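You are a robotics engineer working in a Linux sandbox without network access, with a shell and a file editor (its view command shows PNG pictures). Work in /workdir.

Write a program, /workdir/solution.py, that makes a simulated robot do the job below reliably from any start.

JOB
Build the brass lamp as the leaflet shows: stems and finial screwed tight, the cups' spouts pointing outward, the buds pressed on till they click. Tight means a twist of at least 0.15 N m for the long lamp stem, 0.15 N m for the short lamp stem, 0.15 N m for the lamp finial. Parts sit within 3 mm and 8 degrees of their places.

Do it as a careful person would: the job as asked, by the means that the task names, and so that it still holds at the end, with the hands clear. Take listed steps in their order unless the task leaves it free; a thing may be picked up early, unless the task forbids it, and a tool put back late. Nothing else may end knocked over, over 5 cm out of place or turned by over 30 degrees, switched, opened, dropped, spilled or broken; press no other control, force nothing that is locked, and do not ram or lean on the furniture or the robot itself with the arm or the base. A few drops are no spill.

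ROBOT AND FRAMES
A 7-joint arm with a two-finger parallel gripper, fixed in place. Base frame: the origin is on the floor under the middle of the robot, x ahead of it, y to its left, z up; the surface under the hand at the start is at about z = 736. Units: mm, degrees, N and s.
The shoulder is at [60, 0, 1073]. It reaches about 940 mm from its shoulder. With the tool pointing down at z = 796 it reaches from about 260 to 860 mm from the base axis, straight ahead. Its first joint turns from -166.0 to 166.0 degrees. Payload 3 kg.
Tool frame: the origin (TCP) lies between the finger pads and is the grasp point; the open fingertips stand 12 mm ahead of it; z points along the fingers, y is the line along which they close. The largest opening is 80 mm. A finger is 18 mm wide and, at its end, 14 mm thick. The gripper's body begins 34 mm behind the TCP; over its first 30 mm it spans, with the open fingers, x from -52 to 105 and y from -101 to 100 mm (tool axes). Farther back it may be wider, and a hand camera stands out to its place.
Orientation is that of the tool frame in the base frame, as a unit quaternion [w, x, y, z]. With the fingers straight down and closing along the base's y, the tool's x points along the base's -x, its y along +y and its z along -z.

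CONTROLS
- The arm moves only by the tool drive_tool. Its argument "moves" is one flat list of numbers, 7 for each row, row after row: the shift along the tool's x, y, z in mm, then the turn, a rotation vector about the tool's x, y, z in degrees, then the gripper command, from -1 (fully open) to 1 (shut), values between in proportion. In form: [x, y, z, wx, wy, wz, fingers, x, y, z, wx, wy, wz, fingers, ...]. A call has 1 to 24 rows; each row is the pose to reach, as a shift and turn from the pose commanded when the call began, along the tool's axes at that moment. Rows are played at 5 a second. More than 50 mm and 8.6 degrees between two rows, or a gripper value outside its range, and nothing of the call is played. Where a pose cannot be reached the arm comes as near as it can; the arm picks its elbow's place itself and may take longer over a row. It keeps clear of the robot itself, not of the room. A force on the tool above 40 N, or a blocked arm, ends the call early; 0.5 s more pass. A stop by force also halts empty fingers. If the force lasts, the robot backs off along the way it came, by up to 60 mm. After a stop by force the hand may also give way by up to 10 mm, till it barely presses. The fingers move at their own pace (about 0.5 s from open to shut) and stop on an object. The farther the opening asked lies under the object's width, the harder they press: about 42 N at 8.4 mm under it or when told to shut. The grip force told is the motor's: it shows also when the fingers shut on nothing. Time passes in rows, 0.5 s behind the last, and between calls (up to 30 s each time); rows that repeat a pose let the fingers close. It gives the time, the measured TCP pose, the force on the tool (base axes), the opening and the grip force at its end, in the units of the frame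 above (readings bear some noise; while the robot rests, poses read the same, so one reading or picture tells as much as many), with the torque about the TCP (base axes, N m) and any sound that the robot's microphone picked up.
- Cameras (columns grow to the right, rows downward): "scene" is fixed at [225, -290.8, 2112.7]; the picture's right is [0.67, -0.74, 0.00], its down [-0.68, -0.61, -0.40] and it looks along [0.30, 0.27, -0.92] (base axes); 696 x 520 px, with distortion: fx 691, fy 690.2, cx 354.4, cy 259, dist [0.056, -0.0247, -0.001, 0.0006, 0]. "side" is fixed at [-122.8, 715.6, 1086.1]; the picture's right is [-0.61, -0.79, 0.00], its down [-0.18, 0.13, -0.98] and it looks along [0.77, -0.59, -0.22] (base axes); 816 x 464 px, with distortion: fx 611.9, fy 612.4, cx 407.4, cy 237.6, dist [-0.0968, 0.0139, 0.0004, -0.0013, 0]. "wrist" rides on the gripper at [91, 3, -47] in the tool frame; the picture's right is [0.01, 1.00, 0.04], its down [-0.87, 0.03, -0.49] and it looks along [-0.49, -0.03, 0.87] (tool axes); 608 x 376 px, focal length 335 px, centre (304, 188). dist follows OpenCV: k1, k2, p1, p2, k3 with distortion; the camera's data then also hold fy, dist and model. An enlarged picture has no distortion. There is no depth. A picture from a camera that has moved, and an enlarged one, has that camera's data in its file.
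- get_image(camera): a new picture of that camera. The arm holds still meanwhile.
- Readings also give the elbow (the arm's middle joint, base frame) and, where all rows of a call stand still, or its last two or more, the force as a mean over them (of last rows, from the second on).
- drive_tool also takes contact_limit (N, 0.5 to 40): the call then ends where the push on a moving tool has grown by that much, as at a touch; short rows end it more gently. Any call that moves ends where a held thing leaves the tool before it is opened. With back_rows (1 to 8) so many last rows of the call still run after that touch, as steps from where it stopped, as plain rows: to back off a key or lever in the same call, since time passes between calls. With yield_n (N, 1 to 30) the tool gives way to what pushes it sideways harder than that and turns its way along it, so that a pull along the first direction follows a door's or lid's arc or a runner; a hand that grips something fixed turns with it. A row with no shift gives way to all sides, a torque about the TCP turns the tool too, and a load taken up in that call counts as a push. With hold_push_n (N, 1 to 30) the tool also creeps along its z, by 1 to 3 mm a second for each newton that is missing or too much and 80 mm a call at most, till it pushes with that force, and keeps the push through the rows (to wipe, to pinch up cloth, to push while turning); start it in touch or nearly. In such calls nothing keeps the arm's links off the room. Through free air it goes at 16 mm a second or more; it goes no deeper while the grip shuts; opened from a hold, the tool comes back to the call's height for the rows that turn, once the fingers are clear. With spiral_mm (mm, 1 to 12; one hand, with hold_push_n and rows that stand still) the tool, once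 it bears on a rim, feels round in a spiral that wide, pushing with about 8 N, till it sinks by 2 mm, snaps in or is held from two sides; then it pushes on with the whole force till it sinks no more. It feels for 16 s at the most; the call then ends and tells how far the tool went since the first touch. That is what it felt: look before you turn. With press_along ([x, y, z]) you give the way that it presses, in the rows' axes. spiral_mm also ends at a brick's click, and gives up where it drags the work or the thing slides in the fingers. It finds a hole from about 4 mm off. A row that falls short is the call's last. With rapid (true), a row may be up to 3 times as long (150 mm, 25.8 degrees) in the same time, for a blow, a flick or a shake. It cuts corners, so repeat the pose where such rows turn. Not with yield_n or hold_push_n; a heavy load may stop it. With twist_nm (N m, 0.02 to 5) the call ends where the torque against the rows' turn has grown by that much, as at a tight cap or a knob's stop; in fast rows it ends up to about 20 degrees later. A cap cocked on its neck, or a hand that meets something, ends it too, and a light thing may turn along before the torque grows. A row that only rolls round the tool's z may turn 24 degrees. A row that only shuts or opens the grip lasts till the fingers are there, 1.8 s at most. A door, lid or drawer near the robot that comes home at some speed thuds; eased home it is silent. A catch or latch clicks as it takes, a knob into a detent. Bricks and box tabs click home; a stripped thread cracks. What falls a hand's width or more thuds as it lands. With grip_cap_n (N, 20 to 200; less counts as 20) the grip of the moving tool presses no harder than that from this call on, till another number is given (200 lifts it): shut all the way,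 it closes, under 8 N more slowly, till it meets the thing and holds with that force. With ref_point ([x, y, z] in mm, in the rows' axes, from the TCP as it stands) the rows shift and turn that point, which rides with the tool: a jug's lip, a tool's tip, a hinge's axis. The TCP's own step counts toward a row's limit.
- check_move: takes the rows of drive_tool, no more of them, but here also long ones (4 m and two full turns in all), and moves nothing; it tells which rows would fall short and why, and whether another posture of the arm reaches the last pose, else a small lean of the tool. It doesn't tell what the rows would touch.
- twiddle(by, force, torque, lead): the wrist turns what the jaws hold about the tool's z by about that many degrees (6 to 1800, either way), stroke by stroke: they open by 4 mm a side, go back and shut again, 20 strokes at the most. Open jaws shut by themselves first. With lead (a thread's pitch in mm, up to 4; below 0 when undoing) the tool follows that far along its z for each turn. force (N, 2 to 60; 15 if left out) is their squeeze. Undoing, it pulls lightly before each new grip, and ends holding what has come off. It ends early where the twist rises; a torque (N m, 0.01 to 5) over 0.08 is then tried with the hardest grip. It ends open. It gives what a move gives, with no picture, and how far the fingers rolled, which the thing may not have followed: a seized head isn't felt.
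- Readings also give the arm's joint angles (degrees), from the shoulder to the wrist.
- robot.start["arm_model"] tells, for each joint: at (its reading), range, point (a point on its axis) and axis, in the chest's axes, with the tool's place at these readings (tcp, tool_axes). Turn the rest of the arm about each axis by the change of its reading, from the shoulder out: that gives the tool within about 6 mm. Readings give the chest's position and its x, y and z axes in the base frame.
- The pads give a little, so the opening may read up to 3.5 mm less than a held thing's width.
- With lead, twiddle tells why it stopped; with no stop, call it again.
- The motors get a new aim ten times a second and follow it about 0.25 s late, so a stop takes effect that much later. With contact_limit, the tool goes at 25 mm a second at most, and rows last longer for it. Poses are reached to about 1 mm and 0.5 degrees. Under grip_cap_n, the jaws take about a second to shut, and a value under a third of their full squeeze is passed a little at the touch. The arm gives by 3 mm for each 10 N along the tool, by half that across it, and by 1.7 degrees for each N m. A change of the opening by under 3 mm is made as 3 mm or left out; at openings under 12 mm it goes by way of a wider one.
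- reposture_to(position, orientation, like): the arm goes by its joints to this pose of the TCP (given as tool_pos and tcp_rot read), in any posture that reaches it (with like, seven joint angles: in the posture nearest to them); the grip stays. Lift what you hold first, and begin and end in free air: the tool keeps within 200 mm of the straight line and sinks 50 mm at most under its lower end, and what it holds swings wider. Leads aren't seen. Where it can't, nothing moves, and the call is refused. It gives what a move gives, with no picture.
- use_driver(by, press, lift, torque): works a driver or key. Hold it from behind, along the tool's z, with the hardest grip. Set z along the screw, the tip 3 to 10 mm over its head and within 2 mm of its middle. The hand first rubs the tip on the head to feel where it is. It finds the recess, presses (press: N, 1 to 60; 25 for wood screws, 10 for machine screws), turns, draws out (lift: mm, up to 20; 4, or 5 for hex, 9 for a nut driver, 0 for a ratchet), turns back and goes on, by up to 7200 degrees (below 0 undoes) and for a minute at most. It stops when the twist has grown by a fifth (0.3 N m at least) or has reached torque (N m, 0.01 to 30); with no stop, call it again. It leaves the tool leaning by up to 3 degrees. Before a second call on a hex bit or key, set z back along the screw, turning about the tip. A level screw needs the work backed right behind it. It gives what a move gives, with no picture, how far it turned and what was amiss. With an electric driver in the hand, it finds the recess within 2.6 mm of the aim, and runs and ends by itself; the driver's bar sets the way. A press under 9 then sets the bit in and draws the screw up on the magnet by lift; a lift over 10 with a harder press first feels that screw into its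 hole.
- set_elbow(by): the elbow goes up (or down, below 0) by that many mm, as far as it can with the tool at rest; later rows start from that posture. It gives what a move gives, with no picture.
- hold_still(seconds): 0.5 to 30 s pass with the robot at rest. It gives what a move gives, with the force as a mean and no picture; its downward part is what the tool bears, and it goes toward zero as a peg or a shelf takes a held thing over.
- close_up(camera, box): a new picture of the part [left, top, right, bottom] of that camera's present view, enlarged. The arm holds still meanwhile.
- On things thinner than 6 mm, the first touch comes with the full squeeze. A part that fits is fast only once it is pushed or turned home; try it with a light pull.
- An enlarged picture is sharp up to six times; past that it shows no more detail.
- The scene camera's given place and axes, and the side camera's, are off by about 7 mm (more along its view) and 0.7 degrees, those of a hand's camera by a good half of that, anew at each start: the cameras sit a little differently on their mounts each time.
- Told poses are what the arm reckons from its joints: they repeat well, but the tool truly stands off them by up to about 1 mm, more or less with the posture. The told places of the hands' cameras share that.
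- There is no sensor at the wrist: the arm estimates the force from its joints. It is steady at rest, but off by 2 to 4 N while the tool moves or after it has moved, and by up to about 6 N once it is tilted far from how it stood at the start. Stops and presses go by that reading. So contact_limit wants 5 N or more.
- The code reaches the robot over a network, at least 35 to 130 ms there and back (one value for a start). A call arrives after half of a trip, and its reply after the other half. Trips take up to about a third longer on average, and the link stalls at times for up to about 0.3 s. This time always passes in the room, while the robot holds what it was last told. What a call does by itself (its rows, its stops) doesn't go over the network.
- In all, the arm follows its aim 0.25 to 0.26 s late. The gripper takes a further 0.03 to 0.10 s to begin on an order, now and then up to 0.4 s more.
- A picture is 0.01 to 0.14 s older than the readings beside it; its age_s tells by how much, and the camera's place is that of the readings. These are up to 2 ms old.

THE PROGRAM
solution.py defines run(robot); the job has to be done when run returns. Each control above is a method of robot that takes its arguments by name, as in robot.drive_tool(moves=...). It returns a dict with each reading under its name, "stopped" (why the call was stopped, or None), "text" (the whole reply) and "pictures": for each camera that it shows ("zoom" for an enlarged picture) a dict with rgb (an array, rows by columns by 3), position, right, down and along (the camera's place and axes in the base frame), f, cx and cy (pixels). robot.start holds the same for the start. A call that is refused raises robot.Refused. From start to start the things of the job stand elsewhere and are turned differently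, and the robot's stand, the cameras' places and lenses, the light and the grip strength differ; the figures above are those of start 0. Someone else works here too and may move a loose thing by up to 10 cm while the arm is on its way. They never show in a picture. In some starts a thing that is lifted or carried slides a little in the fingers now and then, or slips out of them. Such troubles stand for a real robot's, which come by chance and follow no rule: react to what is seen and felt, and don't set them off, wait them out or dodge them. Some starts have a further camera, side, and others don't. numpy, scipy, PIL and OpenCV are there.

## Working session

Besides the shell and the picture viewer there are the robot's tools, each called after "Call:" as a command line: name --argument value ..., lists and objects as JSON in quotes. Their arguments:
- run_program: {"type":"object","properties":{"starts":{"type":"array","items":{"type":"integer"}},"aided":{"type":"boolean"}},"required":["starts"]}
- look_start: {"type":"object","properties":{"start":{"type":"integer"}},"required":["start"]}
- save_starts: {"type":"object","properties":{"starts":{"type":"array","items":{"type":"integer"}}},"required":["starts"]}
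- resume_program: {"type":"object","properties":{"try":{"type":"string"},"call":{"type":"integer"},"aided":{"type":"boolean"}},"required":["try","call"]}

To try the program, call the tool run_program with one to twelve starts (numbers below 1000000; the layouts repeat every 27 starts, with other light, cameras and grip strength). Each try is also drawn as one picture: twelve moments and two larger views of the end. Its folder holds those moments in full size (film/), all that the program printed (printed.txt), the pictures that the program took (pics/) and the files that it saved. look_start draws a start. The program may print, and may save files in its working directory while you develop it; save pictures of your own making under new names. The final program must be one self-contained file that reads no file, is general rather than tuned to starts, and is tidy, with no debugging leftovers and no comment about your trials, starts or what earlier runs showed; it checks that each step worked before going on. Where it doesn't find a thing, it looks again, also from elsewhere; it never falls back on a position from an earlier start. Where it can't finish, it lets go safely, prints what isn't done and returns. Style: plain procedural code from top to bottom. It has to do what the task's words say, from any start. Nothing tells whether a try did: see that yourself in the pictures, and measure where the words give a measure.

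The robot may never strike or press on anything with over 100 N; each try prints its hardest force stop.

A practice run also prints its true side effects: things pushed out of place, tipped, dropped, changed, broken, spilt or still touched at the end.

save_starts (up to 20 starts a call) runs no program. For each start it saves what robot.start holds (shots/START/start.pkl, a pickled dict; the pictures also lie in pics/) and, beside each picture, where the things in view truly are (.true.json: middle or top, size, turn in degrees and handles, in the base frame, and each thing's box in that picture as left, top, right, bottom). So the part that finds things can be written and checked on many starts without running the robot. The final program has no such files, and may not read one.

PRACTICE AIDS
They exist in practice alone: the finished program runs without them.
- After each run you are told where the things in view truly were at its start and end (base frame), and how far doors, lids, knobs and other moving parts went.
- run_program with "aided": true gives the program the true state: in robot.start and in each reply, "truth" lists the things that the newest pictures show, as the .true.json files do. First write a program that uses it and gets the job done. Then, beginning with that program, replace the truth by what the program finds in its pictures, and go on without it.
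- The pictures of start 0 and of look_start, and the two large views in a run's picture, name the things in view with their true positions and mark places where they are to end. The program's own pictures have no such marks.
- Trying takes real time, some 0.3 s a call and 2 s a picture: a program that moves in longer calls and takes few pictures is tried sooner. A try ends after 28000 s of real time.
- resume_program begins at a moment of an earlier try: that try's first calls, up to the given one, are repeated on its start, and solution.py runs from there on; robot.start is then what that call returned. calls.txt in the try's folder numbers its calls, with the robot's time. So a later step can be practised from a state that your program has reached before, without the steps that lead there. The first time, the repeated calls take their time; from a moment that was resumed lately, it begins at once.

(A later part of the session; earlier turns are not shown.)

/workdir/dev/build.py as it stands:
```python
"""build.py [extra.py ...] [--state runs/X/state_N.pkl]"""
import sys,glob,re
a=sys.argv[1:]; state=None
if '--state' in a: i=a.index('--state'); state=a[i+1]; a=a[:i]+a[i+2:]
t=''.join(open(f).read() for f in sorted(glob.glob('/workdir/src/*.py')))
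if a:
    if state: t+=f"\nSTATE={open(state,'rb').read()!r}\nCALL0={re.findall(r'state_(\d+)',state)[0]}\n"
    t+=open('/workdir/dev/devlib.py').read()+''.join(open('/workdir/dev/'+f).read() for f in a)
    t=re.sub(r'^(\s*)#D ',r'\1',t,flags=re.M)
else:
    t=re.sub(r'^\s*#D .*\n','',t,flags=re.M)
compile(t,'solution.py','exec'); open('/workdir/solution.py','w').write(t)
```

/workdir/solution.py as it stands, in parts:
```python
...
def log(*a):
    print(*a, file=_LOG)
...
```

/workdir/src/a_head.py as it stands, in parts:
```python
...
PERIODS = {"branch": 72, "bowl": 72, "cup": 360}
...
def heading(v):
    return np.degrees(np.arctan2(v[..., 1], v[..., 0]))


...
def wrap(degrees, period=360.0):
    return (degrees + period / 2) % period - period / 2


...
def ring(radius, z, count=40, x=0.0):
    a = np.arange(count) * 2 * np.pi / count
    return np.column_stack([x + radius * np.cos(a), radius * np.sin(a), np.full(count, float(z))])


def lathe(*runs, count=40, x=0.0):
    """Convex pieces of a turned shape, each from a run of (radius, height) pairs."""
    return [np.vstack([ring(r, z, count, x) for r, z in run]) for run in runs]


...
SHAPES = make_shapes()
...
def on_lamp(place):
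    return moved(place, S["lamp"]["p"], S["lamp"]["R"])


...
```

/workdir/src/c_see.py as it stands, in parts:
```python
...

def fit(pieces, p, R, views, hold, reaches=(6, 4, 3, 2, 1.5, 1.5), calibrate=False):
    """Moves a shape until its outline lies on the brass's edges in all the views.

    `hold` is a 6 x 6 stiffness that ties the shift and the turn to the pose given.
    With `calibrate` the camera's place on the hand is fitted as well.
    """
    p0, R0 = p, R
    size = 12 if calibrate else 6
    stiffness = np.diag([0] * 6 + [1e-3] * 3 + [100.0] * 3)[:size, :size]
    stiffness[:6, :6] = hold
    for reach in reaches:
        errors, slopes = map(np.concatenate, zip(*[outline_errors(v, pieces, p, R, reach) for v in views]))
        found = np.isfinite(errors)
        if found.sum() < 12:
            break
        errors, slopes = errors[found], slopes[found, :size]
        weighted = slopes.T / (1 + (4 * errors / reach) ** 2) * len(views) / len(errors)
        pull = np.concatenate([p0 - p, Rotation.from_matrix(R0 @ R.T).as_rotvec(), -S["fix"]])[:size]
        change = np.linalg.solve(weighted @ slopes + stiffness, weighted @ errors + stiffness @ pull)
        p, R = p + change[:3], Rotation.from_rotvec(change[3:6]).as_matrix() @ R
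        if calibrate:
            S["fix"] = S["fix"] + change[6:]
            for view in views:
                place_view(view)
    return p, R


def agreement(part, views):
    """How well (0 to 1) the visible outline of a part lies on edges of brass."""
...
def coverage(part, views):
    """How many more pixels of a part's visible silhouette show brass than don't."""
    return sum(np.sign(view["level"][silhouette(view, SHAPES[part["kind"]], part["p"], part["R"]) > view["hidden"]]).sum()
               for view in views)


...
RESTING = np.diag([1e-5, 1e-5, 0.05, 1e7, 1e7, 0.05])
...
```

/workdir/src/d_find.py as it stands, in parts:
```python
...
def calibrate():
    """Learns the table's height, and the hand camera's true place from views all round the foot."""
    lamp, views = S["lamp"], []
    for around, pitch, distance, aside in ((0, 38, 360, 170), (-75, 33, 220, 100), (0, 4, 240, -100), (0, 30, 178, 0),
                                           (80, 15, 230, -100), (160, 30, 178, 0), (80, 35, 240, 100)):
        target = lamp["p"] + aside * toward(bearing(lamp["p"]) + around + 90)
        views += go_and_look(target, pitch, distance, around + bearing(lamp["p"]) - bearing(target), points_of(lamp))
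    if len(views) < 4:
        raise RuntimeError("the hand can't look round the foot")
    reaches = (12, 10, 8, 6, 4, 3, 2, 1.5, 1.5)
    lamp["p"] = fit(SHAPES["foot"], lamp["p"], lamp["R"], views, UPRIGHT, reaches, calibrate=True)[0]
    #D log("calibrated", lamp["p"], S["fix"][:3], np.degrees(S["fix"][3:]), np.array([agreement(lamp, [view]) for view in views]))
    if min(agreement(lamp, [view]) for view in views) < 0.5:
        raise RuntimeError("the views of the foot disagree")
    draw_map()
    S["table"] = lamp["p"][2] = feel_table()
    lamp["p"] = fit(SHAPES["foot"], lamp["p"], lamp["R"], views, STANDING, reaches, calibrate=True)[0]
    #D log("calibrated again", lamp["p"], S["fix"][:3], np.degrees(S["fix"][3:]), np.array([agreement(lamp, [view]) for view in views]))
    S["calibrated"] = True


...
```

```bash
cd /workdir && cat src/f_build.py
```

```text
# ---------------------------------------------------------------- handling parts

def look_round(p, R, centre):
    """Takes stock round a place from two poses behind a tool pose, and ends at the nearer one."""
    draw_map()
    views = []
    for aside in ((0, 60, 0), (0, -60, 0), (50, 0, -30), (0, 0, -50)):
        far = way_out(p, R) + R @ aside
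        if arm_fits(far, R)[1][0] and hand_fits(far, R, skin(finger_blocks(80), 10), 6):
            travel(far, R)
            views.append(look())
            line(way_out(p, R), R)
            break
    else:
        travel(way_out(p, R), R)
    views.append(look())
    line(p - 60 * R[:, 2], R, step=25)
    views.append(look())
    known = len(S["parts"])
    puzzles = take_stock(views, centre, 75)
    S["stale"] |= len(S["parts"]) < known
    if any(apart(place, centre) < 60 for place in puzzles):
        raise RuntimeError("something has come to lie in the hand's way")


def close_in(part, grasp):
    """Measures a part from where the hand is to take it, until the views and the grasp planned from them agree."""
    for attempt in range(3):
        S["jaws"], S["goal"] = max(grasp["jaws"], 60), grasp
        former, middle = grasp, middle_of(part)
        look_round(grasp["p"], grasp["R"], middle)
        if all(other is not part for other in S["parts"]):
            raise RuntimeError(f"the {part['kind']} isn't where it was")
        grasp, shift = plan_grasp(part, like=former), middle_of(part) - middle
        #D log("PICK", part["kind"], part["p"], f"tilt {tilt_of(part['R']):.0f} score {part['score']:.2f}", grasp and {k: v for k, v in grasp.items() if k != "R"}, grasp and 180 - tilt_of(grasp["R"]))
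        if grasp and angle_between(former["R"], grasp["R"]) < 15:
            return grasp
        if (attempt or not grasp) and np.linalg.norm(shift) < 2.5:
            #D log("NOTE carried over", shift.round(1))
            return dict(former, p=former["p"] + shift)
        if not grasp:
            break
    raise RuntimeError(f"no grasp suits the {part['kind']}")


def pick_up(part, grasp):
    """Takes a part and lifts it."""
    p, R = grasp["p"], grasp["R"]
    S["jaws"], S["goal"] = grasp["jaws"], grasp
    line(p - 50 * R[:, 2], R, rest=1)
    if feel_to(p, R) and np.linalg.norm(S["p"] - p) > 2:
        raise RuntimeError(f"the fingers met something on their way to the {part['kind']}")
    held = moved(part, -S["R"].T @ S["p"], S["R"].T)
    set_jaws(0)
    if S["opening"] < 8:
        raise RuntimeError(f"the fingers missed the {part['kind']}")
    held["p"][1] = (part["p"] - p) @ R[:, 1]
    S["held"] = dict(held, taken=(p, R))
    forget(part)
    play([(p + rise * UP, R) for rise in (3, 8)] + rows_between((p + 15 * UP, R), (way_out(p, R), R), 25))
    S["goal"] = None


def swung(view):
    """The held part, swung between the pads to where it covers the most brass in a view."""
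    parts = [moved(S["held"], S["p"], S["R"] @ turn("y", angle)) for angle in range(-90, 91, 5)]
    return max(parts, key=lambda part: coverage(part, [view]))


def view_of_held(sides):
    """An enlarged view of the held part. Further pictures from beside the hand's place blot out brass behind it."""
    p, R = S["aim"]
    places = [p + 25 * UP + side * R[:, 1] for side in sides]
    views = []
    for place in [q for q in places if arm_fits(q, R)[1][0] and hand_fits(q, R, points_of(S["held"]), 6)] + [p]:
        if sides:
            line(place, R, step=25)
        views.append(dict(look(points_of(in_hand()), 20), held=[]))
    hide(views, everything_but(None))
    return dict(views[-1], **{key: np.minimum.reduce([view[key] for view in views]) for key in ("level", "hidden")})


def fit_held(view):
    """The held part as a view shows it. It is taken to have turned or swung only where a mere slide suits far worse."""
    before, axes = in_hand(), np.kron(np.eye(2), S["R"])
    best = dict(before, score=0.4)
    for start, turning, gain in ((before, [1e4, 1e4, 1e4], 1.3), (before, [30, 0.3, 0.05], 1.18),
                                 (swung(view), [30, 0.3, 0.05], 1.33)):
        hold = axes @ np.diag([0.1, 1e-4, 1e-4] + turning) @ axes.T
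        part = fitted(start, [view], hold, (8, 6, 4, 3, 2, 1.5, 1))
        #D log("HOLD", before["kind"], S["R"].T @ (middle_of(part) - middle_of(before)), S["R"].T @ Rotation.from_matrix(part["R"] @ before["R"].T).as_rotvec(degrees=True), f"{agreement(before, [view]):.2f} -> {part['score']:.2f}", "taken" * int(part["score"] > best["score"] * gain))
        if part["score"] > best["score"] * gain:
            best = part
    return best


def check_hold():
    """Measures how the part sits in the fingers, and tells whether that is still much as it was taken."""
    for sides in ((), (45, -45)):
        now = fit_held(view_of_held(sides))
        steady = np.linalg.norm(now["p"] - in_hand()["p"]) < 6 and tilt_of(in_hand()["R"].T @ now["R"]) < 4
        if steady and now["score"] > 0.7:
            break
    S["held"] = moved(now, -S["R"].T @ S["p"], S["R"].T)
    return steady


def spot_is_free(spot):
    view = look()
    hide([view], everything_but(None))
    return all(apart(patch["place"], spot) > 35 + patch["size"] / 2 for patch in patches(view))


def set_down():
    """Sets the held part down on a free spot and sees how it rests."""
    for _ in range(3):
        S["goal"] = option = plan_set_down()
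        p, R = option["p"], option["R"]
        draw_map()
        travel(p + 70 * UP, R)
        if check_hold():
            if spot_is_free(option["spot"]):
                break
            S["failed"].append(option)
    part = as_left(option)
    #D log("SET DOWN", part["kind"], {k: v for k, v in option.items() if k != "R"}, "lean", 180 - tilt_of(R), "tilt", tilt_of(R @ S["held"]["R"]))
    if not feel_to(p + 12 * UP, R):
        feel_to(p - 30 * UP, R, step=2)
    #D log("   touch", S["p"] - p)
    if abs(S["p"][2] - p[2]) > 12 and not S["upset"]:
        raise RuntimeError(f"the {part['kind']} didn't come down on the table")
    S["goal"] = None
    let_go(option["jaws"])
    S["parts"].append(part)
    line(S["aim"][0] + 15 * UP, step=8)
    line(way_out(p, R), R, step=25)
    look_round(p, R, middle_of(part))


def let_go(opening):
    S["held"] = None
    set_jaws(opening)


# ---------------------------------------------------------------- building

def check_lamp(views, spins=(0,)):
    """Measures where the lamp stands and how it is turned."""
    hide(views, S["parts"])
    lamp = best_spin(S["lamp"], views, spins)
    p, R = fit(SHAPES["lamp"], np.append(lamp["p"][:2], S["table"]), lamp["R"], views, RESTING, (8, 6, 4, 3, 2, 1.5, 1.5))
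    lamp = dict(lamp, p=p, R=R if len(S["built"]) > STEPS.index("branch") else S["lamp"]["R"])
    #D log("LAMP", p, p - S["lamp"]["p"], f"turn {wrap(heading(lamp['R'][:, 0]) - heading(S['lamp']['R'][:, 0])):.1f} score {agreement(lamp, views):.2f}")
    if agreement(lamp, views) < 0.5:
        raise RuntimeError("the lamp doesn't stand as it did")
    S["lamp"] = lamp


def look_from_above(distance=230):
    draw_map()
    top = S["lamp"]["p"] + min(points_of(S["lamp"])[:, 2].max() - S["table"], 140) * UP
    views = [view for pitch, around in ((5, -80), (22, 0), (5, 85)) for view in go_and_look(top, pitch, distance, around)]
    if not views:
        raise RuntimeError("the lamp is out of reach")
    return views


def relocate_lamp():
    """Finds the lamp anew, in case it has been moved."""
    draw_map()
    views = [view for around in (-20, 20) for view in go_and_look(S["lamp"]["p"] + 60 * UP, 38, 400, around)]
    if not find_lamp(views) and not find_lamp(overview()):
        raise RuntimeError("the lamp isn't to be seen")
    check_lamp(look_from_above(), range(-8, 9, 4))


def over_seat(place):
    return in_hand()["p"][2] - on_lamp(place)["p"][2]


def withstands_pull():
    """Whether a light pull leaves the held part where it is."""
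    height = S["p"][2]
    line(S["p"] + 2.5 * UP)
    return feel_to(S["p"] + 15 * UP, step=1.5) and S["p"][2] < height + 4


def slip_on(place):
    """Lowers the held part over its stud or pin, feeling for the hole if it stays high, and starts its thread."""
    kind = place["kind"]
    seat, tip = SEATS[kind]
    p, R = mount_pose(place, S["held"])
    if not feel_to(p + (tip - seat + 3) * UP, R, step=4):
        feel_to(p - 5 * UP, R, step=2)
    #D log("SLIP ON", kind, f"{over_seat(place):.1f}", S["R"].T @ (S["p"] - p))
    for width, limit in ((3, 3), (5, max(3, LEAD * THREADS.get(kind, 0) + 1.5))):
        if limit < over_seat(place) < tip - seat + 4:
            play([S["aim"]], rest=4, hold_push_n=9, spiral_mm=width, press_along=(-S["R"][2]).tolist())
            #D log("SPIRAL", kind, f"{over_seat(place):.1f}", S["R"].T @ (S["p"] - p))
    if kind in THREADS:
        turned = mount_pose(dict(place, R=turn("z", -60) @ place["R"]), S["held"])
        line(S["p"] + turned[0] - p, turned[1], hold_push_n=8)
    if over_seat(place) > 3 and not (kind in (*THREADS, "bud") and withstands_pull()):
        raise RuntimeError(f"the {kind} didn't go on")


def clicked():
    return "snap" in S["heard"] or "click" in S["heard"]


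def press_home(place):
    """Presses a bud, harder each time, till it clicks: first in the grip, then with a fingertip on its point."""
    for force in (13, 18):
        if not clicked():
            play([S["aim"]], rest=6, hold_push_n=force)
    #D log("PRESSED", f"{over_seat(place):.1f}", S["heard"])
    let_go(27)
    if not clicked():
        point = on_lamp(place)["p"] + 33 * UP + 6 * S["R"][:, 1]
        line(S["aim"][0] + 45 * UP)
        set_jaws(0)
        line(point + 12 * UP)
        feel_to(point - 2 * UP, step=2)
        for force in (20, 25, 30):
            if not clicked():
                play([S["aim"]], rest=6, hold_push_n=force)
    return clicked()


def twiddle(**options):
    reply = note(S["robot"].twiddle(lead=LEAD, **options))
    S["jaws"] = S["opening"]
    #D log("SCREW", reply["fingers rolled"], S["p"][2], reply["stopped"], yaws())
    return reply


def screw_tight(kind):
    """Turns a threaded part down, and tells whether it came tight. A stop before the thread's end doesn't count."""
    play([S["aim"]], rest=5, hold_push_n=3)
    S["held"], rolled = None, 0
    #D log("CAUGHT", kind, yaws())
    for _ in range(6):
        reply = twiddle(by=1800, torque=0.25)
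        rolled += reply["fingers rolled"]
        if S["opening"] < 8:
            raise RuntimeError(f"the {kind} came off its stud")
        if "torque" in (reply["stopped"] or "") and rolled > 360 * THREADS[kind] - 220:
            twiddle(by=20, force=60, torque=0.35)
            return True
    return False


def record(built):
    S["built"] = built
    SHAPES["lamp"] = SHAPES["foot"] + [piece for place in built for piece in pieces_of(place)]


def mount():
    """Puts the held part on the lamp and makes it fast. Keeps hold of it if it has shifted in the fingers."""
    draw_map()
    places = mountings(S["held"])
    if not places:
        return
    place, kind = places[0], S["held"]["kind"]
    seat, tip = SEATS[kind]
    p, R = mount_pose(place, S["held"])
    above = p + (tip - seat + 75) * UP
    beside = [above + side * R[:, 1] for side in (120, -120) if kind in ("cup", "bud")]
    travel(min((q for q in beside if arm_fits(q, R)[1][0]), key=lambda q: apart(q, S["p"]), default=above), R)
    if not check_hold():
        return
    line(above, R)
    views = [look()]
    check_lamp(views)
    p, R = mount_pose(place, S["held"])
    line(p + (tip - seat + 50) * UP, R, step=25)
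    if feel_to(p + (tip - seat + 12) * UP, R):
        raise RuntimeError(f"the {kind} met something over the lamp")
    check_lamp(views + [look()])
    S["heard"] = ""
    slip_on(place)
    place = dict(place, held=S["held"], fast=True)
    if kind in THREADS:
        place["fast"] = screw_tight(kind)
    elif kind == "bud":
        place["fast"] = press_home(place)
    else:
        let_go(S["opening"] + 14)
    record(S["built"] + [place])
    line(S["aim"][0] + 70 * UP, step=20)


def measure_twists():
    """Measures from above by how much the cups and the bowl are turned amiss."""
    S["jaws"] = 80
    views = look_from_above()
    check_lamp(views, range(-36, 36, 4))
    for place in S["built"]:
        kind, others = place["kind"], [other for other in S["built"] if other is not place]
        if kind in ("cup", "bowl"):
            hide(views, S["parts"] + [on_lamp(other) for other in others] + [dict(S["lamp"], kind="foot")])
            part = best_spin(on_lamp(place), views, range(0, PERIODS[kind], 6), coverage if kind == "cup" else agreement)
            p, R = fit(SHAPES[kind], part["p"], part["R"], views, RESTING, (3, 2, 1.5, 1.5))
            place["twist"] = wrap(heading(R[:, 0]) - heading(on_lamp(place)["R"][:, 0]), PERIODS[kind])
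            #D log("   TWIST", kind, p - on_lamp(place)["p"], f"{place['twist']:.1f} score {agreement(dict(part, p=p, R=R), views):.2f} cover {coverage(part, views):.0f}")
            if kind == "cup" and coverage(part, views) < 0:
                record(others)
                raise RuntimeError("a cup isn't on its arm")


def turn_back(place):
    """Takes a cup or the bowl where it sits, as it was held before, and turns it back by its twist."""
    p, R = mount_pose(place, place["held"])
    S["jaws"] = UPRIGHT_GRIPS[place["kind"]][1] + 12
    travel(p + 80 * UP, R)
    check_lamp([look()])
    p, R = mount_pose(place, place["held"])
    line(p + 40 * UP, R, step=20)
    if not feel_to(p + UP, R):
        opening = S["jaws"]
        set_jaws(0)
        p, R = mount_pose(dict(place, R=turn("z", -np.clip(place["twist"], -25, 25)) @ place["R"]), place["held"])
        line(p + UP, R, rest=1)
        set_jaws(opening)
    line(p + 70 * UP, step=20)


def true_up():
    """Checks the lamp, and rights the cups and the bowl for as long as nothing above them is in the hand's way."""
    last = S["built"][-1]["kind"]
    for attempt in range(3):
        measure_twists()
        crooked = [place for place in S["built"] if place["kind"] == {"bud": "cup"}.get(last, last)
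                   and abs(place.get("twist", 0)) > 3 + attempt]
        if not crooked or attempt == 2:
            break
        for place in crooked:
            turn_back(place)
    S["checked"] = len(S["built"])


def get_clear():
    """Backs the hand out after a mishap."""
    if not S["held"] or S["opening"] < 8:
        let_go(min(S["opening"] + 6, 80))
    if S["p"][2] < S["table"] + 270:
        feel_to(S["p"] + (70 * UP if S["held"] else 10 * UP - 60 * S["R"][:, 2]))


def begin(robot):
    S.update(robot=robot, heard="", held=None, jaws=80, table=740.0, lamp=None, parts=[], goal=None, failed=[],
             checked=0, leeway=175, stale=True, upset=False, calibrated=False)
    S.update({name: blank() for name in ("floor", "blue", "pegs", "leaflets", "off mats")})
    record([])
    note(robot.start)
    #D if dev_begin(robot): return
    learn_arm(robot.start)
    learn_camera(robot.start["pictures"]["wrist"])
    glimpse_mats(robot.start["pictures"]["scene"])


def recover():
    """After a mishap: frees the hand, finds the lamp again and sets down what is still held."""
    get_clear()
    if S["calibrated"]:
        relocate_lamp()
    if S["held"]:
        set_down()
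    S["upset"], S["stale"] = False, True


def advance():
    """Does the next thing: checks a finished step, or takes a part and mounts it or sets it down ready for that."""
    if S["upset"]:
        recover()
    done = len(S["built"])
    if done != S["checked"] and STEPS[done - 1] not in STEPS[done:]:
        #D checkpoint()
        return true_up()
    if S["stale"]:
        survey()
    #D checkpoint()
    if done <= STEPS.index("branch"):
        S["lamp"]["R"] = turn("z", bearing(S["lamp"]["p"]) + 9)
    part, grasp = choose_part()
    grasp = close_in(part, grasp)
    pick_up(part, grasp)
    if part["kind"] == STEPS[done] and not grasp["regrasps"]:
        mount()
    if S["held"]:
        set_down()


def withdraw():
    """Leaves the hand empty and away from the lamp."""
    if S["upset"]:
        get_clear()
    draw_map()
    if S["held"]:
        p, R = S["held"]["taken"]
        travel(p + 60 * UP, R)
        feel_to(p - 10 * UP, R, step=3)
        let_go(S["opening"] + 9)
        line(way_out(p, R), R, step=20)
    travel(*rest_pose())


def shortcomings():
    left = [f"a {kind} isn't mounted" for kind in STEPS[len(S["built"]):]]
    left += [f"a {place['kind']} may not be fast" for place in S["built"] if not place["fast"]]
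    return left + [f"a {place['kind']} is turned amiss" for place in S["built"]
                   if abs(place.get("twist", 0) + BOWL_DRAG * (place["kind"] == "bowl")) > 8]


def run(robot):
    begin(robot)
    patience = PATIENCE
    while S["checked"] < len(STEPS) and patience > 0:
        done = len(S["built"])
        try:
            advance()
        except (RuntimeError, robot.Refused) as mishap:
            print("Trying again:", mishap)
            #D log("MISHAP", mishap, [f.name for f in traceback.extract_tb(mishap.__traceback__)][2:])
            S["failed"] += [S["goal"]] if S["goal"] else []
            S["upset"], S["goal"] = True, None
        patience = PATIENCE if len(S["built"]) > done else patience - (3 if S["upset"] else 1)
        #D if S["robot"].t > CAP: break
    try:
        withdraw()
    except (RuntimeError, robot.Refused) as mishap:
        print("The hand stays where it is:", mishap)
    print("Not done: " + "; ".join(shortcomings()) if shortcomings() else "The lamp is built.")
    #D dev_end()
```

```bash
cd /workdir && python3 dev/build.py && wc solution.py && grep -n "#D\|truth\|open(\|pickle\|log(" solution.py; awk 'length>125{print FILENAME": "FNR": "length}' solution.py; python3 - <<'E'
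import ast,collections
src=open('/workdir/solution.py').read()
t=ast.parse(src)
defs=[n.name for n in t.body if isinstance(n,ast.FunctionDef)]+[x.id for n in t.body if isinstance(n,ast.Assign) for x in n.targets if isinstance(x,ast.Name)]
imps=[a.asname or a.name for n in t.body if isinstance(n,(ast.Import,ast.ImportFrom)) for a in n.names]
used=collections.Counter(n.id for n in ast.walk(t) if isinstance(n,ast.Name) and isinstance(n.ctx,ast.Load))
print('unused',[d for d in defs+imps if not used[d]])
import builtins
for f in t.body:
    if isinstance(f,ast.FunctionDef):
        st={n.id for n in ast.walk(f) if isinstance(n,ast.Name) and isinstance(n.ctx,ast.Store)}|{a.arg for n in ast.walk(f) if isinstance(n,ast.arguments) for a in n.args+n.kwonlyargs+([n.vararg] if n.vararg else [])+([n.kwarg] if n.kwarg else [])}
        ld={n.id for n in ast.walk(f) if isinstance(n,ast.Name) and isinstance(n.ctx,ast.Load)}
        if st-ld-{'_'}: print(f.name,'unused locals',st-ld-{'_'})
        und=ld-st-set(defs)-set(imps)-set(dir(builtins))
        if und: print(f.name,'undefined',und)
        sh=st&set(defs)
        if sh: print(f.name,'shadows',sh)
E
```

```text
 1858 10880 84172 solution.py
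503:    return np.log((soft[..., 1] + 4) / (soft[..., 2] + 4))
715:    return np.log((soft[..., 2] + 4) / (soft[..., 0] + 4))
unused []
lathe shadows {'run'}
fit shadows {'calibrate'}
measure_twists unused locals {'p'}
run undefined {'mishap'}
```

```bash
cd /workdir && python3 - <<'E'
import re
def sub(f,a,b,n=1):
    t=open(f).read(); assert t.count(a)==n,(a,t.count(a)); open(f,'w').write(t.replace(a,b))
sub('src/a_head.py','''def lathe(*runs, count=40, x=0.0):
    """Convex pieces of a turned shape, each from a run of (radius, height) pairs."""
    return [np.vstack([ring(r, z, count, x) for r, z in run]) for run in runs]''','''def lathe(*profiles, count=40, x=0.0):
    """Convex pieces of a turned shape, each from a profile of (radius, height) pairs."""
    return [np.vstack([ring(r, z, count, x) for r, z in profile]) for profile in profiles]''')
sub('src/c_see.py','calibrate=False','camera_too=False')
sub('src/c_see.py','With `calibrate`','With `camera_too`')
sub('src/c_see.py','12 if calibrate else','12 if camera_too else')
sub('src/c_see.py','if calibrate:','if camera_too:')
sub('src/d_find.py','calibrate=True','camera_too=True',2)
sub('src/f_build.py','''            p, R = fit(SHAPES[kind], part["p"], part["R"], views, RESTING, (3, 2, 1.5, 1.5))
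            place["twist"] = wrap(heading(R[:, 0]) - heading(on_lamp(place)["R"][:, 0]), PERIODS[kind])
            #D log("   TWIST", kind, p - on_lamp(place)["p"], f"{place['twist']:.1f} score {agreement(dict(part, p=p, R=R), views):.2f} cover {coverage(part, views):.0f}")''','''            R = fit(SHAPES[kind], part["p"], part["R"], views, RESTING, (3, 2, 1.5, 1.5))[1]
            place["twist"] = wrap(heading(R[:, 0]) - heading(on_lamp(place)["R"][:, 0]), PERIODS[kind])
            #D log("   TWIST", kind, f"{place['twist']:.1f} cover {coverage(part, views):.0f}")''')
E
python3 dev/build.py && cp solution.py dev/final_v1.py && awk 'length>120{print FNR": "length}' solution.py
```

```text
475: 125
512: 122
665: 122
1138: 123
1221: 123
1325: 125
1588: 122
1598: 122
1733: 121
```

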